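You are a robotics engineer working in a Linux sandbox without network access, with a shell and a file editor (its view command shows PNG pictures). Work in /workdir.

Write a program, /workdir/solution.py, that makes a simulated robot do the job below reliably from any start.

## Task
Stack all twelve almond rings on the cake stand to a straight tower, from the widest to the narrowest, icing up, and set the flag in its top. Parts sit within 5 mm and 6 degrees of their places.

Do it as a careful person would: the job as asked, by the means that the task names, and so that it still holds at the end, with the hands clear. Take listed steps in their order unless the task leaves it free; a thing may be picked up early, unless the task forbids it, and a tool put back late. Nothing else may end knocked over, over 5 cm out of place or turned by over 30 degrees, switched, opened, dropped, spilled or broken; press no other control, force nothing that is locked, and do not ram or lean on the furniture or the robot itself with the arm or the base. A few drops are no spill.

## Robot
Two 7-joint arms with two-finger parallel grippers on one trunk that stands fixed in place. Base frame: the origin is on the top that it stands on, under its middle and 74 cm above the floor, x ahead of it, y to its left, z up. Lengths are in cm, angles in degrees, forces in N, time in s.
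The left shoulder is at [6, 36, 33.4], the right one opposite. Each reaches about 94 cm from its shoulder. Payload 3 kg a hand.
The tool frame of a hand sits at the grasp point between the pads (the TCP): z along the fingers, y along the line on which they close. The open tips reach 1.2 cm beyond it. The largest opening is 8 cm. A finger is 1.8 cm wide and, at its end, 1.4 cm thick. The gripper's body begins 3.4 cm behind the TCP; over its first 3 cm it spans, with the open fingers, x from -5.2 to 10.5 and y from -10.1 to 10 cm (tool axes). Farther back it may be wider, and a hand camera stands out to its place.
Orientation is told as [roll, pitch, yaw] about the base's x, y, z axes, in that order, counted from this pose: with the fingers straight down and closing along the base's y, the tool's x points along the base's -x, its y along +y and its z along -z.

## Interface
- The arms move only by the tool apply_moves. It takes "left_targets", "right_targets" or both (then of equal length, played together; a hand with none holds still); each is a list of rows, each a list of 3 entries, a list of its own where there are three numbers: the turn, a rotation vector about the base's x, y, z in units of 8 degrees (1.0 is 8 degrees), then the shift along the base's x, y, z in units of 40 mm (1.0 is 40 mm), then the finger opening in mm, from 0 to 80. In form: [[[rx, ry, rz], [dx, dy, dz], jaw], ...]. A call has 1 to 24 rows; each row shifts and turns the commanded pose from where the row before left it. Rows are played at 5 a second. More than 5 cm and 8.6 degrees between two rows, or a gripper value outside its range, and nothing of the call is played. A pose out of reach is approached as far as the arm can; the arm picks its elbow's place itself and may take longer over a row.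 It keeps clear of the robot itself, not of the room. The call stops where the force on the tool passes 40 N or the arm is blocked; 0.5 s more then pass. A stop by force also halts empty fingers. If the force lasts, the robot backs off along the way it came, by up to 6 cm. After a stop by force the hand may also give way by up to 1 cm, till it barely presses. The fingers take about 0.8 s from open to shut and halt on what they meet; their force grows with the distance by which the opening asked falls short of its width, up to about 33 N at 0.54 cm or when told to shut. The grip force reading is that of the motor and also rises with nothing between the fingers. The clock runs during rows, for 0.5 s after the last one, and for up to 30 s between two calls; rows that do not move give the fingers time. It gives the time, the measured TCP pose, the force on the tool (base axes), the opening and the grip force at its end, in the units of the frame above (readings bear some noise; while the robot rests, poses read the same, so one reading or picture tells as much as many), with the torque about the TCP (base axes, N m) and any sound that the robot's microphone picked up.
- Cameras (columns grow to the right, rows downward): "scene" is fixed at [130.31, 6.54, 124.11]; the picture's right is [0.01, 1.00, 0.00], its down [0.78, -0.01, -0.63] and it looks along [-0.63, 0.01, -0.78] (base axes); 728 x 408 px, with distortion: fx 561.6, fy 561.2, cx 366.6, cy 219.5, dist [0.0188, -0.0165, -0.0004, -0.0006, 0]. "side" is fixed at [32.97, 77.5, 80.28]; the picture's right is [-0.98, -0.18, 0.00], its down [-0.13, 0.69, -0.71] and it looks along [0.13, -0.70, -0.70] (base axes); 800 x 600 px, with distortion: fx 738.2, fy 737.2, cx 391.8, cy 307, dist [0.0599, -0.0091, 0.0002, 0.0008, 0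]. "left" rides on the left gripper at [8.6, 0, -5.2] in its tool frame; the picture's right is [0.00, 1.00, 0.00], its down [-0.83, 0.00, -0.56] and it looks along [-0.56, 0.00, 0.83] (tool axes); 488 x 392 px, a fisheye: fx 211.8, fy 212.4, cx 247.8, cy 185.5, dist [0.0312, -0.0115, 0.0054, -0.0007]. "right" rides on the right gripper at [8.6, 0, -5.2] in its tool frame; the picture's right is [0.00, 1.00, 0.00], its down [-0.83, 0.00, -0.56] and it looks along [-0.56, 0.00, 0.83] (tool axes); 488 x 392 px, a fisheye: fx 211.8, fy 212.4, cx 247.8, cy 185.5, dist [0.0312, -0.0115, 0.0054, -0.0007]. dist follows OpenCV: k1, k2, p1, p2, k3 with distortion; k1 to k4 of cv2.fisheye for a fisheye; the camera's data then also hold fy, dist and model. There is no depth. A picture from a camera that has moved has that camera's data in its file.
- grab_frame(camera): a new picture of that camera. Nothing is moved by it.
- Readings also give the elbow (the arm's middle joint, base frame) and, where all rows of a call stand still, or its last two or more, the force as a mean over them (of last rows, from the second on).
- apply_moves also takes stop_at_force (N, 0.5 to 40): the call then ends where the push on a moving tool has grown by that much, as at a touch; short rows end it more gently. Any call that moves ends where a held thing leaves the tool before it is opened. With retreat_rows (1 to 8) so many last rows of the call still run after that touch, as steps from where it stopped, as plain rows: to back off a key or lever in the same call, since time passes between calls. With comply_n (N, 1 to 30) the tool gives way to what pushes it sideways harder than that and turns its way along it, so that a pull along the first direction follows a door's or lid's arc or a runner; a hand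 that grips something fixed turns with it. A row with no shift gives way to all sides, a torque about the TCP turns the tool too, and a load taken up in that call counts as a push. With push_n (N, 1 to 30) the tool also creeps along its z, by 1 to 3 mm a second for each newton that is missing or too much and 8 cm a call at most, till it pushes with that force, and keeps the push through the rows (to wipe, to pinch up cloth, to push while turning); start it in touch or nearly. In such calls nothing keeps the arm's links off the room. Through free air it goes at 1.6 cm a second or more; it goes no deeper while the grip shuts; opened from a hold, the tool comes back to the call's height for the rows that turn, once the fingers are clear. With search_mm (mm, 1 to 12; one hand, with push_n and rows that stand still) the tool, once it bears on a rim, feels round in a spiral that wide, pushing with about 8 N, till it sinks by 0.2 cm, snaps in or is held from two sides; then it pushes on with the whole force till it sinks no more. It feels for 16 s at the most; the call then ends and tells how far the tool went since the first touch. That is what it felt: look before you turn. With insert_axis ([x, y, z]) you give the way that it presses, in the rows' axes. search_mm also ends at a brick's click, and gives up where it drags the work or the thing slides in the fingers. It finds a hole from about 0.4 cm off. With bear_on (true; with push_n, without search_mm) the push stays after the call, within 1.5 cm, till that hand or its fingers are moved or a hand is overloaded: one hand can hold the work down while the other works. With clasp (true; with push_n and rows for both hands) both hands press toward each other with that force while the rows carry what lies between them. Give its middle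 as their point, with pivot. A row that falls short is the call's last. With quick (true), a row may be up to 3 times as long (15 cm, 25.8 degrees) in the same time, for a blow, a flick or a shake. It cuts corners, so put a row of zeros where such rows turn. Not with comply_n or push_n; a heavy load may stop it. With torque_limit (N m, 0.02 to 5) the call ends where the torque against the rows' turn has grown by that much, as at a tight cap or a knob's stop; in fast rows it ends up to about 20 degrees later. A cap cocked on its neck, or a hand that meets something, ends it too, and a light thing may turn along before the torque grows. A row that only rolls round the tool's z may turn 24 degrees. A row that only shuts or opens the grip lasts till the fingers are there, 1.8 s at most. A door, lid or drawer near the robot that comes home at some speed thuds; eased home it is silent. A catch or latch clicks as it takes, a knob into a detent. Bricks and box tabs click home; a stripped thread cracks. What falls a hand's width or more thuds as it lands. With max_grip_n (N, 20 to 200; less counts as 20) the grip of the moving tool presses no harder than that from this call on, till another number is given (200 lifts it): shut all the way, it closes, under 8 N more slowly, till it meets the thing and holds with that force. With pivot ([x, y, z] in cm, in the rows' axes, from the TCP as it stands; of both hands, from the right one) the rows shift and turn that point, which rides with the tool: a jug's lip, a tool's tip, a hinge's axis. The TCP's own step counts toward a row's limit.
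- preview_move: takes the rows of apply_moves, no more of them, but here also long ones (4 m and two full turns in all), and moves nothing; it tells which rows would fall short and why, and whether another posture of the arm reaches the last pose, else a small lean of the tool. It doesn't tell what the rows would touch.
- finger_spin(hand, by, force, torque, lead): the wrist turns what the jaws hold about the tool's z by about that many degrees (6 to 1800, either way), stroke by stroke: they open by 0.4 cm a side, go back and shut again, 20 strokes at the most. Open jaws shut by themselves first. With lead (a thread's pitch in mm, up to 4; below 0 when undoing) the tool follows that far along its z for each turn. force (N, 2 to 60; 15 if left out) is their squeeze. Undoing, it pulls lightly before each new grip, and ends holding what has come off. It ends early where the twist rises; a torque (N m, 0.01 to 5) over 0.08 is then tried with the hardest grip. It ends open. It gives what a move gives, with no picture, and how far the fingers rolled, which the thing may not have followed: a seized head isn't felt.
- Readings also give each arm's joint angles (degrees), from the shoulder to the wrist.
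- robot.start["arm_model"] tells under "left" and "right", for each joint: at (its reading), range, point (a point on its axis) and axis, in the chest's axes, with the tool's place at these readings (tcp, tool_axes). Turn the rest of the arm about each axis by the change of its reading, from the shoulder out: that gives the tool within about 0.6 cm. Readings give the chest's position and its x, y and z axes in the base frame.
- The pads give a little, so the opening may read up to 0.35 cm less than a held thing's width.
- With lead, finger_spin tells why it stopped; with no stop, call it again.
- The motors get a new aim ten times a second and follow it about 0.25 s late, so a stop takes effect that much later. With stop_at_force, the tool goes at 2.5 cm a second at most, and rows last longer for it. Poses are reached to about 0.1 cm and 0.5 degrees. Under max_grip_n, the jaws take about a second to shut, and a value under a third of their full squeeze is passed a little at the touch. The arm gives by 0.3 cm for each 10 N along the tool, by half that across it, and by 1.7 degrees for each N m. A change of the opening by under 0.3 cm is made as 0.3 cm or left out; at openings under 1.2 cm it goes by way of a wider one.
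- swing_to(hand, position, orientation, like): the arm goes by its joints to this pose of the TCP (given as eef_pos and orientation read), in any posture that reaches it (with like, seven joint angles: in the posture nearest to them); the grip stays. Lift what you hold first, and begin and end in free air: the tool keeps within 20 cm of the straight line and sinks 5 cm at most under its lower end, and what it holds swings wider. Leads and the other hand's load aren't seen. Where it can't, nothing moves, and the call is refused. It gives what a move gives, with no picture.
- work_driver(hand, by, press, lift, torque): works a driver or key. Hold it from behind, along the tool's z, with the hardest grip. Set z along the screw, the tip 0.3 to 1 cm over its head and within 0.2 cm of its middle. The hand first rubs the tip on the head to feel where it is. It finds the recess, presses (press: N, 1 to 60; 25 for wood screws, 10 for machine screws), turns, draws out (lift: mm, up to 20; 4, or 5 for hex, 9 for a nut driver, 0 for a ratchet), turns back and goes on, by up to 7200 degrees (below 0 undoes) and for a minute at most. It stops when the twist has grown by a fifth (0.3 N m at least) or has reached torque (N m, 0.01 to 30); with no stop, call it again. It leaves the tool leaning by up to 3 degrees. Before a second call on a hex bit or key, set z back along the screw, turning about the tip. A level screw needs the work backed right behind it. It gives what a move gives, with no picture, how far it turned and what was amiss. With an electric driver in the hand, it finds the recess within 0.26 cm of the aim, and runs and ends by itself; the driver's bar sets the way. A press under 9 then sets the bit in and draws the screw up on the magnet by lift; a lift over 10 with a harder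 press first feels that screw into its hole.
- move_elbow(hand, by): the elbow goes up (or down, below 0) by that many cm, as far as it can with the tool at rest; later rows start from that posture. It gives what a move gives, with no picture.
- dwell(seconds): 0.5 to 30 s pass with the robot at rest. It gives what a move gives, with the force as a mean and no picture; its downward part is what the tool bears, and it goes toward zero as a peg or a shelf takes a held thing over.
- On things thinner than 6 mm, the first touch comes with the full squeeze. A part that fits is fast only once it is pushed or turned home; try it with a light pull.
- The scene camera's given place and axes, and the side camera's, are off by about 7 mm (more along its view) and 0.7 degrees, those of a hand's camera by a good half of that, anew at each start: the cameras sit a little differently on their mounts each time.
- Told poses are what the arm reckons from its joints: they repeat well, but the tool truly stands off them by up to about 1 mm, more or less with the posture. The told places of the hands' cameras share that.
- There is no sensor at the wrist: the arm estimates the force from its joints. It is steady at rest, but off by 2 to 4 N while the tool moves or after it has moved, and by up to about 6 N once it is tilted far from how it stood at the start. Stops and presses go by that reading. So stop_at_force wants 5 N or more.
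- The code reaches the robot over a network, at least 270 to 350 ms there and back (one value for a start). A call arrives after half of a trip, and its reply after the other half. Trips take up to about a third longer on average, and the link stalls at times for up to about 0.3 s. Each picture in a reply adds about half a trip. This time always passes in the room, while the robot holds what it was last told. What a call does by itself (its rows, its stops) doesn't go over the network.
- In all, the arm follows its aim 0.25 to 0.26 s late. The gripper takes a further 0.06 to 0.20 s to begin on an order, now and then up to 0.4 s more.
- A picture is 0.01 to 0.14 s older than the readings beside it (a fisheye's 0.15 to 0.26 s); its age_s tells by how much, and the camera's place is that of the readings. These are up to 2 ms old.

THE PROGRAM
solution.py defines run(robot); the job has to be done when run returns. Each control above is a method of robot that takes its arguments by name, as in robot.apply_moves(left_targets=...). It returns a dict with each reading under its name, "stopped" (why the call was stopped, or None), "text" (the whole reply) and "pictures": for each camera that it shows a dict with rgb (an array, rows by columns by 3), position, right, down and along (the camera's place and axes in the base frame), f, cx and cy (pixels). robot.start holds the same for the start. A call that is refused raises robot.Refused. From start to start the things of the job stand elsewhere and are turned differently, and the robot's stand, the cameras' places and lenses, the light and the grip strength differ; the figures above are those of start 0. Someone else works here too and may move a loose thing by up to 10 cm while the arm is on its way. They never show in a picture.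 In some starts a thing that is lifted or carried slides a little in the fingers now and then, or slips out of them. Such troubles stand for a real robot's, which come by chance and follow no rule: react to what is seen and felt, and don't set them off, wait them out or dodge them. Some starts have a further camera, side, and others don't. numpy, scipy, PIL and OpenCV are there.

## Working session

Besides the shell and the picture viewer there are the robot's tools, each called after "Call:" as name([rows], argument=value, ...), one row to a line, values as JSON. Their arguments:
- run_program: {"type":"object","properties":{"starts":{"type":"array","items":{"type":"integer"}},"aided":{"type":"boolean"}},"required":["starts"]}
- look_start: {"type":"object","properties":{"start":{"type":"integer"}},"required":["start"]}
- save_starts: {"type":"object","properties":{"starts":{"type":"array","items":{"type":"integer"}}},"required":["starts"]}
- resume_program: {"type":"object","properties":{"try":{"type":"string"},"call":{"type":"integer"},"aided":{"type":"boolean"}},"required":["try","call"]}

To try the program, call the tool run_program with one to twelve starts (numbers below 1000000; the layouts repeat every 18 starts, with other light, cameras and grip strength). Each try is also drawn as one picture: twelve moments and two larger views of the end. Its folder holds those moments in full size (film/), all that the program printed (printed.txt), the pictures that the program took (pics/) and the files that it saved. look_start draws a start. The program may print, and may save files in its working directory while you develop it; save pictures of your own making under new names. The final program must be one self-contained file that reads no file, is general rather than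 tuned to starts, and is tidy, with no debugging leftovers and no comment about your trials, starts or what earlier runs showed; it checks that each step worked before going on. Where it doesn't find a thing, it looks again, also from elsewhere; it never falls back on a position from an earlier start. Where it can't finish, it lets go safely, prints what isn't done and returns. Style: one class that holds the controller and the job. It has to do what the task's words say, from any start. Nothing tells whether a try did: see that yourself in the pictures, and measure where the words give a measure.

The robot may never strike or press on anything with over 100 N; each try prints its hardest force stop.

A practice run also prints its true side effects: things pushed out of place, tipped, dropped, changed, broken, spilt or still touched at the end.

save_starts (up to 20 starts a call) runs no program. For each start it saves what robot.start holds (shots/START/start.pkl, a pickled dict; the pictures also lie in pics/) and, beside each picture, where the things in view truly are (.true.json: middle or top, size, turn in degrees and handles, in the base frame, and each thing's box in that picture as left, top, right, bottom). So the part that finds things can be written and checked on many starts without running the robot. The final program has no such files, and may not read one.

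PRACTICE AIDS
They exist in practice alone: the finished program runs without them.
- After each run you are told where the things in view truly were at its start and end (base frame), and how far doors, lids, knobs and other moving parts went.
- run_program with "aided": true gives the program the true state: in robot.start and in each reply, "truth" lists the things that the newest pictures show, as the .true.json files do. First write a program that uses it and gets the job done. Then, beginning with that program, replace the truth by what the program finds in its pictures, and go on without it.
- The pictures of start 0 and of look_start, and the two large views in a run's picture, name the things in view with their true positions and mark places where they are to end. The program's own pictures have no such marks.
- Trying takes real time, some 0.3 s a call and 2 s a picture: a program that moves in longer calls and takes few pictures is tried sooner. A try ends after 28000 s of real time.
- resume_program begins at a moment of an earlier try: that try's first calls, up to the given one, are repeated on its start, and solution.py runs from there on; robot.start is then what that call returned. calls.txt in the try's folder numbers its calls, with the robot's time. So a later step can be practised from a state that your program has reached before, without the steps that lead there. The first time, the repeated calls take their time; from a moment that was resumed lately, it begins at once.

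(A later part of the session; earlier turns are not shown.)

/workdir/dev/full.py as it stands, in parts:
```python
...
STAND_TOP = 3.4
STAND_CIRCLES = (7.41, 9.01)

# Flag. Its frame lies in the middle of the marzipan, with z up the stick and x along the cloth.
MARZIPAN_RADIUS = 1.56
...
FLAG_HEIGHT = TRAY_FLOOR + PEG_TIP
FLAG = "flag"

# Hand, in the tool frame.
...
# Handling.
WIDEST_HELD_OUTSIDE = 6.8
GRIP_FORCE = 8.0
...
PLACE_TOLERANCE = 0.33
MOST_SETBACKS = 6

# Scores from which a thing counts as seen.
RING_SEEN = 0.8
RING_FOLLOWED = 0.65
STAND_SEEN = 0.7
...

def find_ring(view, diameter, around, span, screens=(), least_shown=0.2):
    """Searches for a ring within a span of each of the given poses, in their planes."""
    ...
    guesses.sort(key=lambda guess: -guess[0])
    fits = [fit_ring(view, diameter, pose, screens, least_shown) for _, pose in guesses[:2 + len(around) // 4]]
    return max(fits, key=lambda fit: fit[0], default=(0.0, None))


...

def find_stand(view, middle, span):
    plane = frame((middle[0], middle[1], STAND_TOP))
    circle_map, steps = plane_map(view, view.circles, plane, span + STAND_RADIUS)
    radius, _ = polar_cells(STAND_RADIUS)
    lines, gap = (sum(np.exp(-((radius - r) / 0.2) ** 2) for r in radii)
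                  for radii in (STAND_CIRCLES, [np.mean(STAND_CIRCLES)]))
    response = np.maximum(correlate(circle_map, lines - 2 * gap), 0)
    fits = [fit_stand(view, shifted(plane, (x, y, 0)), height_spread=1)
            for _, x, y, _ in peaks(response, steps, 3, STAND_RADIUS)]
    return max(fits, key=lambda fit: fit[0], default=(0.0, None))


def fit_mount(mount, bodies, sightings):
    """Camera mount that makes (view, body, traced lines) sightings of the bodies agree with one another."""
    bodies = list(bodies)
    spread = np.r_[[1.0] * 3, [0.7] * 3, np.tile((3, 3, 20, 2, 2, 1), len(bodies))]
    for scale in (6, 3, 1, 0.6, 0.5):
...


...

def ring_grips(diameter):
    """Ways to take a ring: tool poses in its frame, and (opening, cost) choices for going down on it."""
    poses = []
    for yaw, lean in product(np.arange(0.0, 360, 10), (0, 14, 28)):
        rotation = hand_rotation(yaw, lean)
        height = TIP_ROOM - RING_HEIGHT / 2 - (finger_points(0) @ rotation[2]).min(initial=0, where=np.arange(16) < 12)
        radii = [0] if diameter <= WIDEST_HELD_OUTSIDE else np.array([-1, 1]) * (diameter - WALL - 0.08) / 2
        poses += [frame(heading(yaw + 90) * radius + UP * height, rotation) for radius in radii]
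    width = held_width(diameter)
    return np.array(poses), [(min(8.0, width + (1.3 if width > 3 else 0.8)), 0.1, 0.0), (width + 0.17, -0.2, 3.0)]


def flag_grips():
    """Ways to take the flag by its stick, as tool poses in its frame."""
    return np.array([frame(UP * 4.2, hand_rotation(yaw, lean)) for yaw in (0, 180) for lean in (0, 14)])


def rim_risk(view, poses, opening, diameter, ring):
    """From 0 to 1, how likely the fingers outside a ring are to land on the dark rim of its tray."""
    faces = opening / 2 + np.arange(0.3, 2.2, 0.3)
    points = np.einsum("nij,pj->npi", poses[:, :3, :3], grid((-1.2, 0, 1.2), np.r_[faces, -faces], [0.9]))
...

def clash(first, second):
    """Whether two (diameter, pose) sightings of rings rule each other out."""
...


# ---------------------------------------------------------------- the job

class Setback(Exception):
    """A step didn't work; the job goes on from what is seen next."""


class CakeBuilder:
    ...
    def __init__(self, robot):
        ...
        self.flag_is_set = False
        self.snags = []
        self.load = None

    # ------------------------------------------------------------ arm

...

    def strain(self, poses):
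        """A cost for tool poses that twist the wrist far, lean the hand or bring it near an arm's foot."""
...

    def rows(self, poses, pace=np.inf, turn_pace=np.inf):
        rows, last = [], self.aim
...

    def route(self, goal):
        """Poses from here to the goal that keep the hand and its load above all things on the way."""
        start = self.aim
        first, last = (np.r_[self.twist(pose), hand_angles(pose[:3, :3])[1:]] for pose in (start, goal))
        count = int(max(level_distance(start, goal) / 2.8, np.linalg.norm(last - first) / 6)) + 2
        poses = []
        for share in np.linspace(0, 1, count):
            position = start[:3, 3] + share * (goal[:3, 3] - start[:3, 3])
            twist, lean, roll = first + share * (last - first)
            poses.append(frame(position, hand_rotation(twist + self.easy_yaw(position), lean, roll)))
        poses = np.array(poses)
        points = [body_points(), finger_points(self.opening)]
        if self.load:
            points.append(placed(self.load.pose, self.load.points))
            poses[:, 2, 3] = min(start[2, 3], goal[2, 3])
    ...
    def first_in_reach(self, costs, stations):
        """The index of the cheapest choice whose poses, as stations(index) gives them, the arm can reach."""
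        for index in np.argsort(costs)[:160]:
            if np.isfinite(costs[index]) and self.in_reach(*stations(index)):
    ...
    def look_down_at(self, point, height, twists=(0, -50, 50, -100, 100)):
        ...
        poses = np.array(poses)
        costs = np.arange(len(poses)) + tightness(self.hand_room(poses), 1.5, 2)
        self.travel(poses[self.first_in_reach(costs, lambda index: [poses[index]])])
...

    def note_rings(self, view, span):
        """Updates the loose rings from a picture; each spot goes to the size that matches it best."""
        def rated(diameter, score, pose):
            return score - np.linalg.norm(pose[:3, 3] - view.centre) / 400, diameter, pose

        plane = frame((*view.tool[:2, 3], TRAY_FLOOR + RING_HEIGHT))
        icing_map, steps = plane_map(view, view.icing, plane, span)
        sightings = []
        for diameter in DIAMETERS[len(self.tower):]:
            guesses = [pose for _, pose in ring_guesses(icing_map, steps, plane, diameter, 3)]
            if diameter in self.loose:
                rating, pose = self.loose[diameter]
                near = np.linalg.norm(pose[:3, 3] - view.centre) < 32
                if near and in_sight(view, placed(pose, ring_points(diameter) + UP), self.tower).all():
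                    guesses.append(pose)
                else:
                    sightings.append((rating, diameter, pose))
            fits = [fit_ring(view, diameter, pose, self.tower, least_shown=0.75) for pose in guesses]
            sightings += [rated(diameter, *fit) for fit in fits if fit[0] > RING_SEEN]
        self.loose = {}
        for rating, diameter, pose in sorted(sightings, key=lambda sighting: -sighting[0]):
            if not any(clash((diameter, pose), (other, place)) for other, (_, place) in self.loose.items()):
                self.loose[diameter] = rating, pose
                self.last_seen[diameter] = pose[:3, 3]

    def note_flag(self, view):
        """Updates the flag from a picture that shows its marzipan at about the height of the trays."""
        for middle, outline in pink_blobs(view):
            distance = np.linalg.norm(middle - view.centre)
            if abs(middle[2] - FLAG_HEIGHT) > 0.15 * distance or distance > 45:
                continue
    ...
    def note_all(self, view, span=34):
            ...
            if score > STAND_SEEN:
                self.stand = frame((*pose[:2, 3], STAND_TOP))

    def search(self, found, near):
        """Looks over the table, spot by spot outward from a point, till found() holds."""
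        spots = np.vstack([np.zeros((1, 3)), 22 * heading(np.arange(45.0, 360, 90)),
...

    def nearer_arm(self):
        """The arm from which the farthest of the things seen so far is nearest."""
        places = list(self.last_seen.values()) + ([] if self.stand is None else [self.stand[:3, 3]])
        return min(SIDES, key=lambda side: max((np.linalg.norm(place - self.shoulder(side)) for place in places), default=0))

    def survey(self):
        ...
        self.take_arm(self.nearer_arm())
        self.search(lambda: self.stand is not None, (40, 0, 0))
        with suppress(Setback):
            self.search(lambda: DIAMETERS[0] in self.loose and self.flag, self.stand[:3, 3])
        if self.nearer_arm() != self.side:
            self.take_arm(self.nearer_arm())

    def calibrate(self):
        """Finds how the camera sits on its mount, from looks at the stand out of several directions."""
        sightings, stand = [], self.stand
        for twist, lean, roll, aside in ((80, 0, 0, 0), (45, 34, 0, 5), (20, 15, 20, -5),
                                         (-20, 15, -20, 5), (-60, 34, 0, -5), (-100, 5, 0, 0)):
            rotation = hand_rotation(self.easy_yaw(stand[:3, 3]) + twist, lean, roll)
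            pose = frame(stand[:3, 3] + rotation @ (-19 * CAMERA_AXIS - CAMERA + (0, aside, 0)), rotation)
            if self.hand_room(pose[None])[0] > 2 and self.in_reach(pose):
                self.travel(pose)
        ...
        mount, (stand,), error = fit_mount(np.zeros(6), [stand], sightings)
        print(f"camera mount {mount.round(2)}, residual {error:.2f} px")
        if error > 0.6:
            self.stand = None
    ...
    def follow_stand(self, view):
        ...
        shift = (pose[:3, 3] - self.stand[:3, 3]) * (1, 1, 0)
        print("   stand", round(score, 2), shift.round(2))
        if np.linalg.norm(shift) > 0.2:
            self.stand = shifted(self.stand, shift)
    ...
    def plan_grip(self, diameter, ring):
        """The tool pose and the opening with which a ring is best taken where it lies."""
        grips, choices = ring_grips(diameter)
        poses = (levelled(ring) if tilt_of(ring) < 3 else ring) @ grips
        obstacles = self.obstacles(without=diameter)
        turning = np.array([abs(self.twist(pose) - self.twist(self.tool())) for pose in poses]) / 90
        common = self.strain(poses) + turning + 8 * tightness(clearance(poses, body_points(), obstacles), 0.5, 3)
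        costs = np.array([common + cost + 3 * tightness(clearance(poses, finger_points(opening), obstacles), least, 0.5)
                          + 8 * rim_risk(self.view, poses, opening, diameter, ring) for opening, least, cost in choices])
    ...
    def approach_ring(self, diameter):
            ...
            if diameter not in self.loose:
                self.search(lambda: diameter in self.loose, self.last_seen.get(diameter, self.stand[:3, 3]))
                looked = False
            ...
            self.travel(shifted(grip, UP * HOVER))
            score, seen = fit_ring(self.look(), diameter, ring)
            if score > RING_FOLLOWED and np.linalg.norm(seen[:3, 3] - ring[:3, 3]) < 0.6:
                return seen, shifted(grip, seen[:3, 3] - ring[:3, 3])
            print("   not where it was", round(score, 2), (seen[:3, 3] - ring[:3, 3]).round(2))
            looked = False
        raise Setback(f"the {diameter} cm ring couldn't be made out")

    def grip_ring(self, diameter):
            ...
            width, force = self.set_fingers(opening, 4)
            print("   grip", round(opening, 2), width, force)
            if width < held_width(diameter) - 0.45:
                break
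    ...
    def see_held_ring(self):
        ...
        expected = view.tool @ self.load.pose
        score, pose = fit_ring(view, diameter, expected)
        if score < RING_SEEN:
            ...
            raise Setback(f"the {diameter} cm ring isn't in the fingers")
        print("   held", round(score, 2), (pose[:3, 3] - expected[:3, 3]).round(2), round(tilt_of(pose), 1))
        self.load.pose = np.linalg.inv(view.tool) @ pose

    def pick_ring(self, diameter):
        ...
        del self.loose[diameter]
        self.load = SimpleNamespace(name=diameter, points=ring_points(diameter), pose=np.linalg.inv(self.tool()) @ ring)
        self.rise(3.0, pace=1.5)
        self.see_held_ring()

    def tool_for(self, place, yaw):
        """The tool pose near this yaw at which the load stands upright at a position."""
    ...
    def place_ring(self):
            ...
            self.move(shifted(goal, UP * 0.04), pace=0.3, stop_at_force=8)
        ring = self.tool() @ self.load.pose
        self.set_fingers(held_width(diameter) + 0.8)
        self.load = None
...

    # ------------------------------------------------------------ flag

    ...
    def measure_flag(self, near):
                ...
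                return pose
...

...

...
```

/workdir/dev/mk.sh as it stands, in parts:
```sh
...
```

View /workdir/my/show.png

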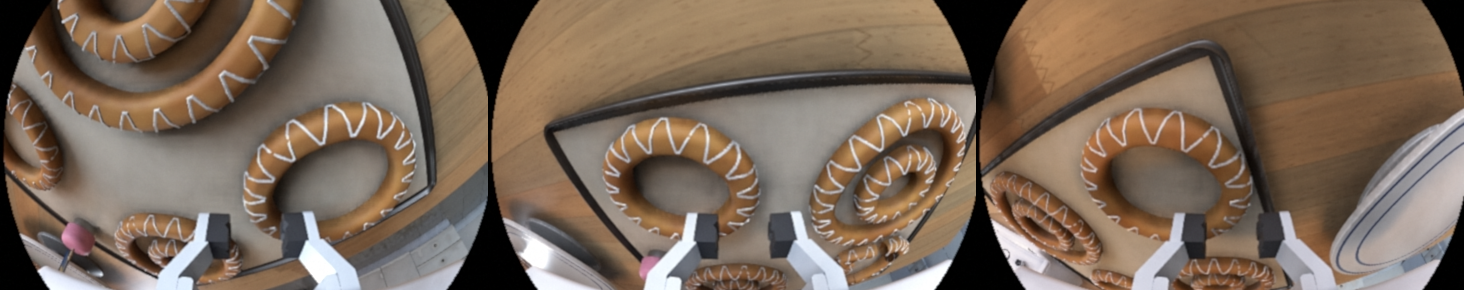

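```bash
cd /workdir/dev; cp p1_vision.py p1_old.py; cp p2_job.py p2_old.py; python3 - <<'EOF'
def sub(s,a,b):
    assert s.count(a)==1,(s.count(a),a); return s.replace(a,b)
s=open('p1_vision.py').read()
s=sub(s,"WIDEST_HELD_OUTSIDE = 6.8","WIDEST_HELD_OUTSIDE = 7.6")
s=sub(s,"MOST_SETBACKS = 6","MOST_TRIES = 8")
s=sub(s,'FLAG = "flag"\n','FLAG = "flag"\n')
s=sub(s,"STAND_CIRCLES = (7.41, 9.01)\n",'STAND_CIRCLES = (7.41, 9.01)\nSTAND = "stand"\n')
s=sub(s,"RING_SEEN = 0.8\n","RING_CLEAR = 0.88\nRING_SEEN = 0.8\n")
s=sub(s,'''def find_ring(view,''','''def refit_ring(view, diameter, guess, screens=(), least_shown=0.2):
    """Like fit_ring, but starts again from nudged poses while the match is poor."""
    best = fit_ring(view, diameter, guess, screens, least_shown)
    for nudge in np.random.default_rng(0).normal(size=(24, 6)):
        if best[0] > RING_CLEAR:
            break
        nudged = best[1] @ frame(0.12 * nudge[:3], turn(1.5 * nudge[3:]))
        best = max(best, fit_ring(view, diameter, nudged, screens, least_shown), key=lambda fit: fit[0])
    return best


def find_ring(view,''')
s=sub(s,'''    fits = [fit_ring(view, diameter, pose, screens, least_shown) for _, pose in guesses[:2 + len(around) // 4]]
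    return max(fits, key=lambda fit: fit[0], default=(0.0, None))
''','''    fits = [fit_ring(view, diameter, pose, screens, least_shown) for _, pose in guesses[:30]]
    fits.sort(key=lambda fit: -fit[0])
    fits = [refit_ring(view, diameter, pose, screens, least_shown) for _, pose in fits[:3]]
    return max(fits, key=lambda fit: fit[0], default=(0.0, around[0]))


def resting_poses(diameter, near, floor):
    """Poses in which a ring can rest on a floor near a point, level or leaning on something."""
    return [shifted(pose, (x, y, floor + RING_HEIGHT / 2 + diameter / 2 * np.sin(np.radians(tilt_of(pose)))))
            for x, y in grid((-7, 0, 7), (-7, 0, 7)) for pose in tipped(frame((*near[:2], 0)), (0, 12, 24, 36, 48))]
''')
a=s.index("def find_stand("); b=s.index("def fit_mount(")
s=s[:a]+'''def find_stand(view, middle, span):
    """Searches for the stand at three heights, since a camera that isn't yet checked sees it too high or low."""
    radius, _ = polar_cells(STAND_RADIUS)
    lines, gap = (sum(np.exp(-((radius - r) / 0.2) ** 2) for r in radii)
                  for radii in (STAND_CIRCLES, [np.mean(STAND_CIRCLES)]))
    fits = []
    for height in (0, -0.8, 0.8):
        plane = frame((middle[0], middle[1], STAND_TOP + height))
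        circle_map, steps = plane_map(view, view.circles, plane, span + STAND_RADIUS)
        response = np.maximum(correlate(circle_map, lines - 2 * gap), 0)
        fits += [fit_stand(view, shifted(plane, (x, y, 0)), height_spread=1)
                 for _, x, y, _ in peaks(response, steps, 3, STAND_RADIUS)]
    return max(fits, key=lambda fit: fit[0], default=(0.0, None))


'''+s[b:]
open('p1_vision.py','w').write(s)

s=open('p2_job.py').read()
a=s.index("def clash("); b=s.index("# ---------------------------------------------------------------- the job")
s=s[:a]+s[b:]
a=s.index("def ring_grips("); b=s.index("def flag_grips(")
s=s[:a]+'''def ring_grips(diameter):
    """Ways to take a ring, as tool poses in its frame."""
    poses = []
    radii = [0] if diameter <= WIDEST_HELD_OUTSIDE else np.array([-1, 1]) * (diameter - WALL - 0.08) / 2
    for yaw, lean in product(np.arange(0.0, 360, 10), (-14, -7, 0, 14, 28, 42)):
        rotation = hand_rotation(yaw, lean)
        height = TIP_ROOM - RING_HEIGHT / 2 - (finger_points(0)[:12] @ rotation[2]).min()
        poses += [frame(heading(yaw + 90) * radius + UP * height, rotation) for radius in radii]
    return np.array(poses)


def ring_openings(diameter):
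    """Choices of (opening, least room beside the fingers, cost) for going down on a ring."""
    width = held_width(diameter)
    if diameter <= WIDEST_HELD_OUTSIDE:
        return [(min(8.0, width + 1.3), 0.1, 0.0), (width + 0.5, 0.0, 1.5)]
    return [(width + 0.8, 0.1, 0.0), (width + 0.17, -0.2, 3.0)]


'''+s[b:]
s=sub(s,"        self.snags = []\n        self.load = None\n","        self.snags = []\n        self.load = None\n        self.tries = 0\n")
a=s.index("    def strain("); b=s.index("    def rows(")
s=s[:a]+'''    def crowding(self, poses):
        """By how much the wrist and the palm are too near the feet of the arms and of the trunk."""
        other = SIDES[1 - SIDES.index(self.side)]
        feet = np.array([(*self.shoulder()[:2], 0, 14, 99), (*self.shoulder(other)[:2], 0, 0, 99), (0, 0, 0, -6, 99)])
        wrist = gaps(poses, np.array([-25 * UP]), feet)[0].min((1, 2))
        palm = gaps(poses, body_points()[:-24], feet)[0].min((1, 2))
        return np.maximum(0, 23 - wrist) + 3 * np.maximum(0, 12.5 - palm)

    def strain(self, poses):
        """A cost for tool poses that twist the wrist far, lean the hand or crowd the robot itself."""
        costs = [(self.twist(pose) / 100) ** 4 + (180 - tilt_of(pose)) / 7 for pose in poses]
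        return costs + self.crowding(poses)

    def effort(self, poses):
        """The strain of poses, with a cost for the turn that leads there and for the room that the hand lacks."""
        turning = np.array([abs(self.twist(pose) - self.twist(self.tool())) for pose in poses]) / 90
        return self.strain(poses) + turning

'''+s[b:]
s=sub(s,'''        """The strain of poses, with a cost for the turn that leads there and for the room that the hand lacks."""''','''        """The strain of tool poses, with a cost for the turn that leads there."""''')
a=s.index("    def route("); b=s.index("        poses = np.array(poses)\n        points = [body_points()")
s=s[:a]+'''    def route(self, goal):
        """Poses from here to the goal, on an arc round the shoulder, that keep the hand and its load above all things."""
        def polar(pose):
            out = pose[:3, 3] - self.shoulder()
            return np.r_[np.hypot(*out[:2]), bearing(out), out[2], self.twist(pose), hand_angles(pose[:3, :3])[1:]]

        start = self.aim
        first, last = polar(start), polar(goal)
        count = int(max(level_distance(start, goal) / 2.6, np.linalg.norm((last - first)[3:]) / 6)) + 2
        poses = []
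        for radius, angle, height, twist, lean, roll in np.linspace(first, last, count):
            position = self.shoulder() + radius * heading(angle) + height * UP
            poses.append(frame(position, hand_rotation(twist + self.easy_yaw(position), lean, roll)))
'''+s[b:]
s=sub(s,'''        """The index of the cheapest choice whose poses, as stations(index) gives them, the arm can reach."""
''','''        """The index of the cheapest choice whose stations(index) the arm can reach; setbacks shuffle the costs."""
        costs = costs + 0.7 * self.tries * np.random.default_rng(self.tries).random(len(costs))
''')
s=sub(s,"np.argsort(costs)[:160]","np.argsort(costs)[:120]")
s=sub(s,"costs = np.arange(len(poses)) + tightness(self.hand_room(poses), 1.5, 2)","costs = np.arange(len(poses)) + 2 * self.crowding(poses) + tightness(self.hand_room(poses), 1.5, 2)")
a=s.index("    def note_rings("); b=s.index("    def note_flag(")
s=s[:a]+'''    def note_rings(self, view, span):
        """Updates the loose rings from a picture. A sighting is rated by its match and its nearness."""
        plane = frame((*view.tool[:2, 3], TRAY_FLOOR + RING_HEIGHT))
        icing_map, steps = plane_map(view, view.icing, plane, span)
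        for diameter in DIAMETERS[len(self.tower):]:
            fits = [fit_ring(view, diameter, pose, self.tower, least_shown=0.75)
                    for _, pose in ring_guesses(icing_map, steps, plane, diameter, 3)]
            if diameter in self.loose:
                pose = self.loose[diameter][1]
                near = np.linalg.norm(pose[:3, 3] - view.centre) < 32
                if near and in_sight(view, placed(pose, ring_points(diameter) + UP), self.tower).all():
                    del self.loose[diameter]
                    fits.append(refit_ring(view, diameter, pose, self.tower, least_shown=0.5))
            for fit in fits:
                self.note_ring(view, diameter, *fit)

    def note_ring(self, view, diameter, score, pose):
        rating = score - np.linalg.norm(pose[:3, 3] - view.centre) / 400
        if score > RING_SEEN and rating > self.loose.get(diameter, [0])[0]:
            self.loose[diameter] = rating, pose
            self.last_seen[diameter] = pose[:3, 3]

    def note_fallen_ring(self, view, diameter, near):
        """Looks near a point for a ring that leans on other things or lies on them."""
        for floor in (TRAY_FLOOR, TRAY_FLOOR + RING_HEIGHT, STAND_TOP):
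            if diameter not in self.loose:
                poses = resting_poses(diameter, near, floor)
                self.note_ring(view, diameter, *find_ring(view, diameter, poses, 4.5, self.tower, least_shown=0.5))

'''+s[b:]
a=s.index("    def search("); b=s.index("    def nearer_arm(")
s=s[:a]+'''    def knows(self, name):
        return {STAND: self.stand is not None, FLAG: self.flag is not None}.get(name, name in self.loose)

    def search(self, name):
        """Looks over the table for a thing, spot by spot outward from where it was last seen."""
        near = self.last_seen.get(name, self.last_seen.get(STAND, np.array([40.0, 0, 0])))
        spots = np.vstack([np.zeros((1, 3)), 22 * heading(np.arange(45.0, 360, 90)),
                           26 * heading(np.arange(0.0, 360, 90)), 44 * heading(np.arange(0.0, 360, 30))]) + near
        if name in self.last_seen:
            spots = np.insert(spots, 1, near + 9 * heading(np.arange(0.0, 360, 120)), axis=0)
        for spot in spots:
            if self.knows(name):
                return
            if spot[0] < 4 or min(np.linalg.norm((spot - self.shoulder(side))[:2]) for side in SIDES) < 10:
                continue
            with suppress(Setback):
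                view = self.look_down_at(spot, 30 + RING_HEIGHT * max(0, len(self.tower) - 8))
                self.note_all(view)
                if name in DIAMETERS and name in self.last_seen:
                    self.note_fallen_ring(view, name, spot)
        if not self.knows(name):
            self.tries += MOST_TRIES // 2
            raise Setback(f"the search for the {label(name)} found nothing")

'''+s[b:]
s=sub(s,'''        places = list(self.last_seen.values()) + ([] if self.stand is None else [self.stand[:3, 3]])
''','''        places = self.last_seen.values()
''')
s=sub(s,'''                self.stand = frame((*pose[:2, 3], STAND_TOP))

    def knows''','''                self.stand = frame((*pose[:2, 3], STAND_TOP))
                self.last_seen[STAND] = pose[:3, 3]

    def knows''')
s=sub(s,'''        self.search(lambda: self.stand is not None, (40, 0, 0))
        with suppress(Setback):
            self.search(lambda: DIAMETERS[0] in self.loose and self.flag, self.stand[:3, 3])
''','''        for name in (STAND, DIAMETERS[0], FLAG):
            self.search(name)
''')
s=sub(s,'''        print(f"camera mount {mount.round(2)}, residual {error:.2f} px")\n''','')
s=sub(s,'''        print("   stand", round(score, 2), shift.round(2))\n''','')
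s=sub(s,'''        grips, choices = ring_grips(diameter)
        poses = (levelled(ring) if tilt_of(ring) < 3 else ring) @ grips
        obstacles = self.obstacles(without=diameter)
        turning = np.array([abs(self.twist(pose) - self.twist(self.tool())) for pose in poses]) / 90
        common = self.strain(poses) + turning + 8 * tightness(clearance(poses, body_points(), obstacles), 0.5, 3)
''','''        poses, choices = (levelled(ring) if tilt_of(ring) < 3 else ring) @ ring_grips(diameter), ring_openings(diameter)
        obstacles = self.obstacles(without=diameter)
        common = self.effort(poses) + 8 * tightness(clearance(poses, body_points(), obstacles), 0.5, 3)
''')
s=sub(s,"self.search(lambda: diameter in self.loose, self.last_seen.get(diameter, self.stand[:3, 3]))","self.search(diameter)")
s=sub(s,"score, seen = fit_ring(self.look(), diameter, ring)","score, seen = refit_ring(self.look(), diameter, ring)")
s=sub(s,'''            print("   not where it was", round(score, 2), (seen[:3, 3] - ring[:3, 3]).round(2))\n''','')
s=sub(s,'''            print("   grip", round(opening, 2), width, force)\n''','')
s=sub(s,'''        score, pose = fit_ring(view, diameter, expected)''','''        score, pose = refit_ring(view, diameter, expected)''')
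s=sub(s,'''        print("   held", round(score, 2), (pose[:3, 3] - expected[:3, 3]).round(2), round(tilt_of(pose), 1))\n''','')
s=sub(s,'''        self.load = SimpleNamespace(name=diameter, points=ring_points(diameter), pose=np.linalg.inv(self.tool()) @ ring)
''','''        self.take_up(diameter, ring_points(diameter), ring)
''')
s=sub(s,'''    def tool_for(''','''    def take_up(self, name, points, pose):
        tool = self.tool()
        self.load = SimpleNamespace(name=name, points=points, pose=np.linalg.inv(tool) @ pose, taken_at=tool)

    def tool_for(''')
s=sub(s,'''        turning = np.array([abs(self.twist(pose) - self.twist(self.tool())) for pose in poses]) / 90
        costs = self.strain(poses) + turning + 8 * tightness(clearance(poses, body_points(), self.obstacles()), 0.5, 3)
''','''        costs = self.effort(poses) + 8 * tightness(clearance(poses, body_points(), self.obstacles()), 0.5, 3)
''')
a=s.index("        ring = self.tool() @ self.load.pose\n        self.set_fingers(held"); b=s.index("    # ------------------------------------------------------------ flag")
s=s[:a]+'''        ring = self.release()
        self.rise(4.0, pace=2)
        score, ring = refit_ring(self.look(), diameter, ring)
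        self.follow_stand(self.view)
        if score < RING_FOLLOWED or not self.note_top_ring(len(self.tower), ring):
            raise Setback(f"the {label(diameter)} doesn't sit right")

    def note_top_ring(self, level, ring):
        """Records a ring that is seen at this level as the tower's top if it sits right, else as loose."""
        diameter = DIAMETERS[level]
        error = np.linalg.norm(ring[:3, 3] - self.stand[:3, 3] - UP * RING_HEIGHT * (level + 0.5))
        print(f"The {label(diameter)} sits {error:.2f} cm and {tilt_of(ring):.1f} degrees off its place.")
        del self.tower[level:]
        self.loose.pop(diameter, None)
        if error < PLACE_TOLERANCE and tilt_of(ring) < 3.5:
            self.tower.append((diameter, ring))
        else:
            self.loose[diameter] = RING_SEEN, ring
        return len(self.tower) > level

    def check_tower(self):
        """Looks whether a ring has come to lie on the tower, or its top ring has been pushed out of place."""
        view = self.look_down_at(self.stand[:3, 3], self.tower_top()[2] + 19)
        self.follow_stand(view)
        for level in (len(self.tower), len(self.tower) - 1):
            if 0 <= level < len(DIAMETERS):
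                seat = shifted(self.stand, UP * RING_HEIGHT * (level + 0.5))
                score, ring = find_ring(view, DIAMETERS[level], tipped(seat, (0, 10, 20)), 5, least_shown=0.6)
                if score > RING_SEEN:
                    self.note_top_ring(level, ring)
                    return

'''+s[b:]
s=sub(s,'''        print("   flag", pose[:3, 3].round(2), round(error, 2), round(bearing(rotation[:, 0])), round(score, 2))\n''','')
s=sub(s,'''                pose, error = fit_marzipan([(self.view, outline)], expected, spread)
                print("   marzipan", (pose[:3, 3] - expected[:3, 3]).round(2), round(error, 2))
                return pose
''','''                return fit_marzipan([(self.view, outline)], expected, spread)[0]
''')
s=sub(s,'''        if self.flag is None:
            self.search(lambda: self.flag, self.last_seen.get(FLAG, self.stand[:3, 3]))
''','''        self.search(FLAG)
''')
s=sub(s,'''        width, force = self.set_fingers(0, 8)
        print("   grip", width, force)
        self.flag = None
        self.load = SimpleNamespace(name=FLAG, points=flag_points(), pose=np.linalg.inv(self.tool()) @ seen)
''','''        self.set_fingers(0, 8)
        self.flag = None
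        self.take_up(FLAG, flag_points(), seen)
''')
s=sub(s,'''        self.set_fingers(2.6, 5)
        self.flag = SimpleNamespace(pose=self.tool() @ self.load.pose, cloth_score=1.0)
        self.load = None
''','''        self.flag = SimpleNamespace(pose=self.release(), cloth_score=1.0)
''')
s=sub(s,'''        print(f"flag: {np.linalg.norm(error):.2f} cm off", error.round(2))\n''','''        print(f"The flag sits {np.linalg.norm(error):.2f} cm off its place.")\n''')
a=s.index("    def let_go(")
s=s[:a]+'''    def holds(self):
        """Whether the fingers still press on their load."""
        return self.read("finger_force") > 1.5 and self.read("width") > 0.12

    def release(self):
        """Opens the fingers, and gives the pose in which the load was left."""
        name, pose = self.load.name, self.tool() @ self.load.pose
        self.load, self.last_seen[name] = None, pose[:3, 3]
        self.set_fingers(2.6 if name == FLAG else held_width(name) + 0.8, 4)
        return pose

    def put_back(self):
        """Sets the load down where it was taken from."""
        self.travel(shifted(self.load.taken_at, UP * 3))
        with suppress(Setback):
            self.move(self.load.taken_at, pace=0.4, stop_at_force=8)
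        self.release()
        self.rise(6.0)

    def recover(self, last):
        """Gets clear after a setback. A load that is still held gets a second try before it is put back."""
        if self.load and not self.holds():
            self.release()
        if self.load is None:
            self.set_fingers(max(self.opening, self.read("width") + 0.5))
        self.rise(2.0 if self.load else 6.0, pace=2)
        if self.load and (last or self.tries % 2 == 0):
            self.put_back()
        if self.load is None and self.stand is not None and not last:
            self.check_tower()

    def next_step(self):
        if self.stand is None:
            self.survey()
            self.calibrate()
        elif len(self.tower) < len(DIAMETERS):
            if self.load is None:
                self.pick_ring(DIAMETERS[len(self.tower)])
            self.place_ring()
        else:
            if self.load is None:
                self.pick_flag()
            self.place_flag()

    def build(self):
        setbacks = 0
        while not self.flag_is_set and self.tries < MOST_TRIES and setbacks < 4 * MOST_TRIES:
            try:
                self.next_step()
                self.tries = 0
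            except (Setback, self.robot.Refused) as setback:
                print(f"Setback: {setback}.")
                self.tries, setbacks = self.tries + 1, setbacks + 1
                with suppress(Setback, self.robot.Refused):
                    self.recover(last=self.tries >= MOST_TRIES or setbacks == 4 * MOST_TRIES)
        if self.flag_is_set:
            print("The tower stands and the flag is set.")
        else:
            print(f"Not done: {len(DIAMETERS) - len(self.tower)} rings aren't stacked, and the flag isn't set.")


def run(robot):
    CakeBuilder(robot).build()
'''
s=sub(s,'''class Setback(Exception):''','''def label(name):
    return f"{name} cm ring" if name in DIAMETERS else name


class Setback(Exception):''')
s=s.replace('the {diameter} cm ring','the {label(diameter)}')
open('p2_job.py','w').write(s)

s=open('p3_dev.py').read()
s=sub(s,"('Setback', 'Not done', 'The tower', 'flag:')","('Setback', 'Not done', 'The tower', 'The flag')")
s=sub(s,'''    def pick_ring(self, D):''','''    def calibrate(self):
        super().calibrate(); print('mount', self.mounts[self.side].round(2))
    def follow_stand(self, view):
        old = self.stand; super().follow_stand(view)
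        if old is not self.stand: print('   STAND moved', (self.stand - old)[:3, 3].round(2))
    def pick_flag(self):
        print('== flag'); super().pick_flag()
    def pick_ring(self, D):''')
s=sub(s,"class DevBuilder","""def _logged(f):
    def g(view, *a, **k):
        o = f(view, *a, **k); who = traceback.extract_stack()[-2].name
        if who not in ('note_rings', 'find_ring'): print('   ', who, f.__name__, round(o[0], 2), o[1] is not None and (o[1][:3, 3].round(2), round(tilt_of(o[1]), 1)))
        return o
    return g
refit_ring, find_ring, find_stand = map(_logged, (refit_ring, find_ring, find_stand))
class DevBuilder""")
s=s.replace("'%s:%.2f(%.1f,%.1f,%.1f)' % (D, r, *p[:3, 3]) for D, (r, p) in sorted(self.loose.items(), reverse=True))","'%s(%.1f,%.1f)' % (D, *p[:2, 3]) for D, (r, p) in sorted(self.loose.items(), reverse=True))")
open('p3_dev.py','w').write(s)
EOF
./mk.sh; cat p1_vision.py p2_job.py > full.py; python3 -m pyflakes full.py 2>/dev/null | head; cat > t22.py <<'EOF'
from show import *
import sys
bad=0;n=0
for run in ('011_start1','011_start12','011_start14','011_start4','022_start3'):
  T={}
  for f in sorted(glob.glob(f'../runs/{run}/snap*.pkl')):
    d,v=snap(run,int(f[-7:-4])); T.update(tr(d))
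    if d['tag'][-1]=='calibrate' and run.endswith('t4'): print('cal',*(lambda q,p:(round(q,2),p[:3,3].round(2)))(*find_stand(v,d['stand'][:3,3],3)))
    if d['tag'][-1] not in ('look_down_at','survey','approach_ring') or int(f[-7:-4])%2: continue
    plane=frame((*v.tool[:2,3],1.7)); m,st=plane_map(v,v.icing,plane,34)
    for D in DIAMETERS[len(d['tower']):]:
        for _,p in ring_guesses(m,st,plane,D,3):
            q,p=fit_ring(v,D,p,d['tower'],.75)
            if q>.6 and D in T:
                e=np.linalg.norm(p[:2,3]-T[D]['centre'][:2]); n+=1
                if e>2: print(run,f[-7:-4],D,round(q,2),round(e,1),p[:3,3].round(1),round(tilt_of(p)))
print(n)
EOF
timeout 550 python3 t22.py
```

```text
1337 ../solution.py
011_start1 000 12.4 0.61 54.7 [58.  33.1  2.4] 3
011_start1 000 12.4 0.67 40.2 [59.2 13.4  0.8] 5
011_start1 000 8.4 0.63 59.4 [47.1 25.9  1.4] 23
011_start1 002 12.4 0.7 41.2 [59.6 14.4  0.2] 2
011_start1 002 12.4 0.61 40.8 [58.9 14.6 -0. ] 3
011_start1 002 10.8 0.62 14.5 [58.8 15.   0.8] 6
011_start1 002 10.8 0.62 15.3 [58.8 13.8  0.1] 7
011_start1 002 9.2 0.77 38.9 [19.5 -1.1  2.1] 7
011_start1 002 6.0 0.76 41.3 [59.8 14.4 -0.1] 5
011_start1 002 5.2 0.64 3.2 [58.  17.1  1.9] 8
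011_start1 004 10.0 0.68 40.0 [47.9 25.8  0.2] 2
011_start1 004 8.4 0.64 58.8 [47.1 25.2  0.4] 6
011_start1 004 8.4 0.61 60.3 [47.7 26.7  0.2] 8
011_start1 012 10.8 0.6 57.1 [19.5 -1.9  0.6] 4
011_start1 012 8.4 0.64 15.9 [  8.9 -14.3  -0.2] 7
011_start1 018 7.6 0.79 70.0 [60.2 33.3  0.7] 1
011_start1 018 7.6 0.73 55.4 [46.7 26.1  0.9] 3
011_start1 022 8.4 0.72 15.6 [  9.  -14.7   0.8] 5
011_start1 022 5.2 0.65 40.8 [ 29.1 -13.5   1.7] 8
011_start1 028 11.6 0.7 14.9 [70.8 23.4  1.3] 1
011_start1 028 10.0 0.76 57.2 [70.2 24.   1.3] 1
011_start1 028 6.0 0.85 39.9 [59.5 13.1  0.5] 0
011_start1 032 6.0 0.73 39.2 [58.9 12.8  0.3] 4
011_start1 038 9.2 0.63 39.4 [19.2 -1.5  1.2] 1
011_start1 048 7.6 0.68 70.5 [60.3 34.   0.5] 6
011_start1 048 6.0 0.61 40.0 [59.4 13.4  0.1] 10
011_start1 050 8.4 0.66 15.1 [  9.4 -14.9   0.4] 12
011_start1 050 6.8 0.64 69.0 [ 10.4 -14.3   4.2] 11
011_start1 050 6.8 0.71 68.8 [ 10.7 -14.4   3.4] 7
011_start1 050 5.2 0.74 39.6 [ 29.5 -12.8   2.8] 15
011_start1 052 6.0 0.68 39.9 [58.8 13.8 -0.1] 16
011_start1 054 7.6 0.74 14.2 [ 19.2 -25.1   2. ] 6
011_start1 054 7.6 0.75 13.5 [ 18.2 -25.    2.5] 7
011_start1 058 7.6 0.75 16.6 [ 25.3 -19.7   1.2] 1
011_start1 058 7.6 0.67 16.4 [ 25.1 -19.7   1.2] 2
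011_start1 066 5.2 0.74 40.2 [ 29.5 -13.7   1.9] 14
011_start1 074 5.2 0.79 40.3 [ 29.4 -13.7   1.9] 17
011_start1 080 5.2 0.8 39.2 [ 30.  -12.8   2.6] 21
011_start1 088 5.2 0.69 41.2 [ 29.4 -15.1   3.1] 3
011_start1 094 5.2 0.77 39.3 [ 30.  -12.9   2.2] 14
011_start12 000 13.2 0.66 61.2 [ 61.8 -19.9   1.4] 1
011_start12 000 11.6 0.75 45.9 [ 60.9 -19.7   2.4] 5
011_start12 000 5.2 0.84 46.0 [ 60.9 -19.9   2.1] 14
011_start12 002 13.2 0.73 62.2 [ 62.5 -20.9   1.5] 2
011_start12 002 12.4 0.73 59.2 [10.9 10.4  2.4] 3
011_start12 002 11.6 0.76 46.7 [ 60.8 -21.    2.6] 3
011_start12 002 10.8 0.67 62.5 [ 49.7 -30.3   1.3] 1
011_start12 002 10.0 0.69 42.0 [18.8  0.3  0.9] 4
011_start12 002 8.4 0.66 62.0 [17.8 -0.1  0.5] 7
011_start12 002 8.4 0.66 61.3 [19.   0.7  1.3] 13
011_start12 002 7.6 0.69 71.9 [ 9.8 11.3  1.3] 4
011_start12 002 5.2 0.75 47.6 [ 61.7 -21.4   1.9] 15
011_start12 010 8.4 0.66 14.7 [ 60.8 -39.3   0.8] 0
011_start12 010 6.8 0.76 74.1 [ 71.  -29.7   1.4] 3
011_start12 014 11.6 0.63 14.8 [18.8 24.   1.4] 1
011_start12 014 10.0 0.75 60.8 [18.  23.3  1.6] 2
011_start12 014 10.0 0.67 48.2 [29.8 15.2  0.2] 5
011_start12 014 9.2 0.64 16.9 [28.5 14.7  0.8] 5
011_start12 014 8.4 0.71 61.9 [27.6 13.2  1. ] 2
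011_start12 014 6.0 0.84 46.1 [30.6 14.1  0.4] 1
011_start12 024 10.8 0.7 61.2 [ 49.5 -29.    1. ] 4
011_start12 024 10.0 0.7 43.2 [18.3  1.4  0.7] 4
011_start12 024 9.2 0.64 41.6 [ 48.3 -28.5   2.4] 4
011_start12 024 8.4 0.72 62.1 [18.   0.5  0.5] 7
011_start12 024 7.6 0.64 56.6 [19.2 -0.5  1.5] 7
011_start12 024 5.2 0.78 44.9 [ 60.6 -18.8   2. ] 12
011_start12 032 6.0 0.76 44.0 [30.7 12.9  0.6] 1
011_start12 042 7.6 0.81 73.2 [ 9.1 12.8  0.8] 1
011_start12 042 6.0 0.65 60.1 [ 9.4 11.7  1. ] 1
011_start12 052 6.8 0.68 72.1 [ 59.7 -39.6   1.4] 2
011_start12 056 6.0 0.73 44.4 [31.  13.9  0.4] 3
011_start14 000 12.4 0.72 57.8 [58.6 33.6  2.7] 10
011_start14 000 12.4 0.61 46.1 [63.8 14.   0.9] 4
011_start14 000 12.4 0.69 45.9 [63.4 14.1 -0.1] 10
011_start14 000 10.0 0.62 59.1 [71.3 25.7  2.9] 12
011_start14 000 7.6 0.66 69.9 [59.6 33.7  0.7] 10
011_start14 000 5.2 0.61 2.7 [60.7 16.4  1.8] 11
011_start14 002 12.4 0.62 46.7 [63.6 15.   0.4] 2
011_start14 002 10.8 0.63 15.7 [62.8 14.1  0.8] 4
011_start14 002 10.8 0.65 61.2 [19.  -3.9  1.2] 5
011_start14 002 9.2 0.76 39.4 [19.9 -2.7  2.4] 6
011_start14 002 8.4 0.69 60.0 [49.3 23.1  0.3] 8
011_start14 002 6.0 0.68 46.2 [63.3 14.7  0.7] 3
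011_start14 004 10.0 0.68 40.0 [49.7 23.4  0.4] 2
011_start14 004 8.4 0.65 59.5 [48.7 22.8  1. ] 8
011_start14 004 8.4 0.61 60.7 [48.9 24.2  0.8] 4
011_start14 018 7.6 0.74 70.3 [59.6 33.5  0.7] 0
011_start14 022 10.8 0.61 60.2 [19.6 -2.9 -0.1] 6
011_start14 022 8.4 0.71 15.8 [  7.9 -14.4   0.7] 4
011_start14 022 8.4 0.69 15.4 [  7.7 -15.1   0.6] 1
011_start14 022 6.8 0.79 69.7 [  9.5 -14.4   1.7] 6
011_start14 022 5.2 0.64 49.7 [ 26.8 -19.    0.9] 7
011_start14 028 11.6 0.63 14.9 [72.3 26.6  1.2] 0
011_start14 028 6.0 0.79 45.6 [63.5 13.9  0.5] 0
011_start14 032 6.0 0.73 44.7 [62.8 13.4  0.2] 1
011_start14 038 9.2 0.72 39.3 [19.9 -2.6  1.3] 1
011_start14 038 5.2 0.92 44.9 [ 28.7 -14.8   1.5] 2
011_start14 042 7.6 0.75 71.6 [60.7 34.3  0.4] 1
011_start14 048 7.6 0.66 71.0 [59.9 34.3  0.5] 6
011_start14 048 6.0 0.66 45.4 [62.8 14.3 -0.1] 16
011_start14 050 8.4 0.6 15.7 [  8.5 -14.2   0.8] 9
011_start14 050 8.4 0.62 15.1 [  8.2 -15.    0.5] 5
011_start14 050 6.8 0.77 69.6 [  9.5 -14.2   3.5] 12
011_start14 050 5.2 0.68 45.5 [ 28.3 -15.3   2.7] 6
011_start14 054 7.6 0.75 14.2 [ 17.  -25.9   2.4] 10
011_start14 056 8.4 0.7 15.8 [  8.5 -14.    0.4] 4
011_start14 066 6.0 0.76 45.2 [63.6 13.2  0.1] 0
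011_start4 000 12.4 0.7 59.5 [60.2 36.5  1.7] 6
011_start4 000 12.4 0.62 45.1 [61.8 16.6  0.1] 3
011_start4 000 10.0 0.61 61.5 [71.6 27.   1.9] 10
011_start4 002 12.4 0.67 44.5 [60.8 16.8 -0.8] 5
011_start4 002 12.4 0.71 44.7 [61.1 16.6 -0.2] 2
011_start4 002 10.8 0.69 16.0 [59.9 16.   0.3] 4
011_start4 002 9.2 0.76 43.1 [18.3 -2.5  1.4] 5
011_start4 002 6.0 0.69 44.5 [61.  16.5 -0.1] 6
011_start4 002 5.2 0.62 2.3 [59.6 19.3  1.4] 11
011_start4 004 10.0 0.64 43.7 [49.2 27.7 -0.1] 3
011_start4 004 8.4 0.64 64.8 [48.4 28.4  0.3] 6
011_start4 004 8.4 0.68 63.1 [47.2 27.1  1. ] 4
011_start4 004 7.6 0.61 59.0 [47.9 28.7  0.8] 9
cal 1.0 [38.73  6.02  2.84]
cal 1.0 [38.06  6.01  2.5 ]
cal 0.99 [38.19  5.87  2.63]
cal 1.0 [37.41  6.06  2.74]
cal 1.0 [37.63  6.51  2.55]
cal 0.91 [37.46  6.78  2.77]
011_start4 012 13.2 0.64 60.3 [ 27.7 -14.2   0.3] 3
011_start4 012 13.2 0.66 59.6 [ 27.7 -13.2   0.5] 3
011_start4 012 11.6 0.73 43.4 [ 28.6 -12.4   1.6] 3
011_start4 012 11.6 0.74 43.7 [ 28.9 -13.2   1.5] 5
011_start4 012 6.8 0.65 58.0 [ 28.6 -12.    1.8] 6
011_start4 012 5.2 0.67 3.8 [57.2 19.1  1.1] 19
cal 1.0 [38.71  6.    2.85]
cal 1.0 [38.05  6.02  2.51]
cal 1.0 [38.16  5.86  2.64]
cal 0.97 [37.4   6.04  2.75]
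cal 0.99 [37.63  6.48  2.57]
cal 0.95 [37.44  6.79  2.78]
011_start4 020 13.2 0.71 60.1 [ 28.  -14.    0.3] 1
011_start4 020 13.2 0.71 59.4 [ 27.8 -13.1   0.7] 3
011_start4 020 11.6 0.74 43.8 [ 28.3 -12.7   1.3] 3
011_start4 020 11.6 0.73 43.5 [ 29.  -13.    1.5] 3
011_start4 020 5.2 0.77 43.0 [ 28.8 -12.    2.1] 11
011_start4 020 5.2 0.65 3.8 [57.1 19.   1.3] 18
cal 1.0 [38.72  6.02  2.84]
cal 1.0 [38.01  6.01  2.51]
cal 0.98 [38.14  5.86  2.65]
cal 0.97 [37.38  6.04  2.76]
cal 1.0 [37.6   6.49  2.58]
cal 0.96 [37.43  6.78  2.76]
011_start4 028 13.2 0.67 60.3 [ 27.8 -14.1   0.2] 2
011_start4 028 11.6 0.8 43.8 [ 28.2 -12.6   1.3] 4
011_start4 028 10.0 0.66 43.7 [47.8 29.1 -0.6] 5
011_start4 028 5.2 0.78 43.8 [ 28.3 -12.6   1.6] 13
cal 1.0 [38.7   6.02  2.84]
cal 1.0 [38.05  6.01  2.51]
cal 0.98 [38.18  5.87  2.66]
cal 0.98 [37.41  6.04  2.77]
cal 1.0 [37.64  6.49  2.59]
cal 0.96 [37.45  6.79  2.77]
011_start4 036 13.2 0.67 60.1 [ 27.9 -14.    0.4] 2
011_start4 036 13.2 0.72 59.5 [ 27.7 -13.2   0.6] 2
011_start4 036 11.6 0.66 43.6 [ 28.4 -12.6   1.7] 5
011_start4 036 11.6 0.68 43.4 [ 29.  -13.    1.6] 5
011_start4 036 10.0 0.65 43.7 [47.8 29.1 -0.5] 3
011_start4 036 5.2 0.78 43.7 [ 28.2 -12.5   1.6] 12
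cal 1.0 [38.73  6.01  2.86]
cal 1.0 [38.03  6.    2.51]
cal 0.98 [38.17  5.85  2.66]
cal 0.98 [37.4   6.04  2.78]
cal 1.0 [37.62  6.49  2.59]
cal 0.96 [37.45  6.76  2.76]
011_start4 044 13.2 0.62 60.3 [ 27.8 -14.2   0.1] 1
011_start4 044 13.2 0.73 59.6 [ 27.6 -13.3   0.4] 2
011_start4 044 11.6 0.79 43.8 [ 28.3 -12.6   1.3] 3
011_start4 044 10.0 0.62 43.8 [47.8 29.2 -0.6] 4
011_start4 044 5.2 0.6 3.8 [57.2 19.1  1.1] 21
cal 1.0 [38.7   5.99  2.85]
cal 1.0 [38.02  5.98  2.53]
cal 0.98 [38.16  5.85  2.67]
cal 0.96 [37.4   6.04  2.81]
cal 1.0 [37.61  6.49  2.58]
cal 0.95 [37.46  6.79  2.77]
022_start3 000 12.4 0.69 58.2 [60.  35.9  1.9] 3
022_start3 000 12.4 0.68 42.4 [59.4 16.3  0.3] 5
022_start3 000 10.0 0.67 58.7 [70.4 25.4  1.6] 6
022_start3 000 10.0 0.66 43.2 [48.4 29.1  0.5] 8
022_start3 000 7.6 0.63 72.9 [60.9 36.7 -0.6] 6
022_start3 000 6.0 0.71 42.2 [59.4 16.1 -0.1] 15
022_start3 000 5.2 0.61 3.6 [55.8 17.7  1.9] 1
022_start3 002 12.4 0.69 43.0 [60.  16.6  0.5] 2
022_start3 002 12.4 0.61 42.7 [59.4 16.7  0.2] 3
022_start3 002 10.8 0.61 14.9 [59.3 15.8  0.9] 3
022_start3 002 10.8 0.67 59.0 [18.9 -2.6  1.1] 2
022_start3 002 9.2 0.69 41.8 [19.6 -1.6  2.9] 6
022_start3 002 6.0 0.68 43.4 [60.4 16.7 -0. ] 5
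022_start3 002 5.2 0.65 3.6 [55.8 14.7  1.9] 3
022_start3 004 10.0 0.65 43.9 [49.5 29.   0.5] 3
022_start3 004 8.4 0.66 60.5 [48.3 28.2  1.2] 5
022_start3 004 8.4 0.65 61.9 [48.6 29.7  0.8] 6
022_start3 012 10.8 0.62 59.0 [18.5 -1.7 -0. ] 5
022_start3 012 6.8 0.63 71.7 [ 10.3 -14.9   2.8] 7
022_start3 018 7.6 0.66 72.6 [61.4 35.3  0.6] 0
022_start3 022 11.6 0.6 42.0 [ 29.5 -13.5   2.1] 5
022_start3 022 8.4 0.65 14.9 [  8.2 -15.    0.8] 0
022_start3 028 11.6 0.64 14.7 [71.2 24.7  1.2] 0
022_start3 028 6.0 0.81 41.1 [59.1 15.2  0.5] 0
022_start3 032 10.8 0.7 59.8 [18.  -2.6 -0.4] 8
022_start3 032 9.2 0.71 42.2 [19.1 -1.6  2.5] 7
022_start3 032 6.0 0.71 42.0 [59.5 16.2  0.2] 8
022_start3 034 10.0 0.66 43.6 [49.2 28.8  0.4] 2
022_start3 034 8.4 0.65 60.0 [47.8 28.   1.3] 7
022_start3 040 10.0 0.86 42.0 [47.9 28.   0.6] 0
022_start3 040 9.2 0.63 22.4 [70.7 26.6  1.6] 4
022_start3 040 8.4 0.65 61.1 [47.3 28.7  0.8] 4
022_start3 040 6.8 0.69 12.1 [68.4 26.2  1.5] 9
022_start3 040 6.0 0.71 40.4 [58.5 14.9  0.8] 1
022_start3 042 10.8 0.66 59.6 [17.8 -1.7  0.2] 5
022_start3 042 7.6 0.86 13.3 [ 19.2 -24.3   1.8] 5
022_start3 042 6.8 0.65 71.1 [ 10.6 -15.2   1.9] 8
022_start3 042 6.8 0.69 70.6 [ 10.7 -14.6   2. ] 6
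022_start3 046 7.6 0.67 12.9 [ 18.2 -24.7   1.7] 3
388
```

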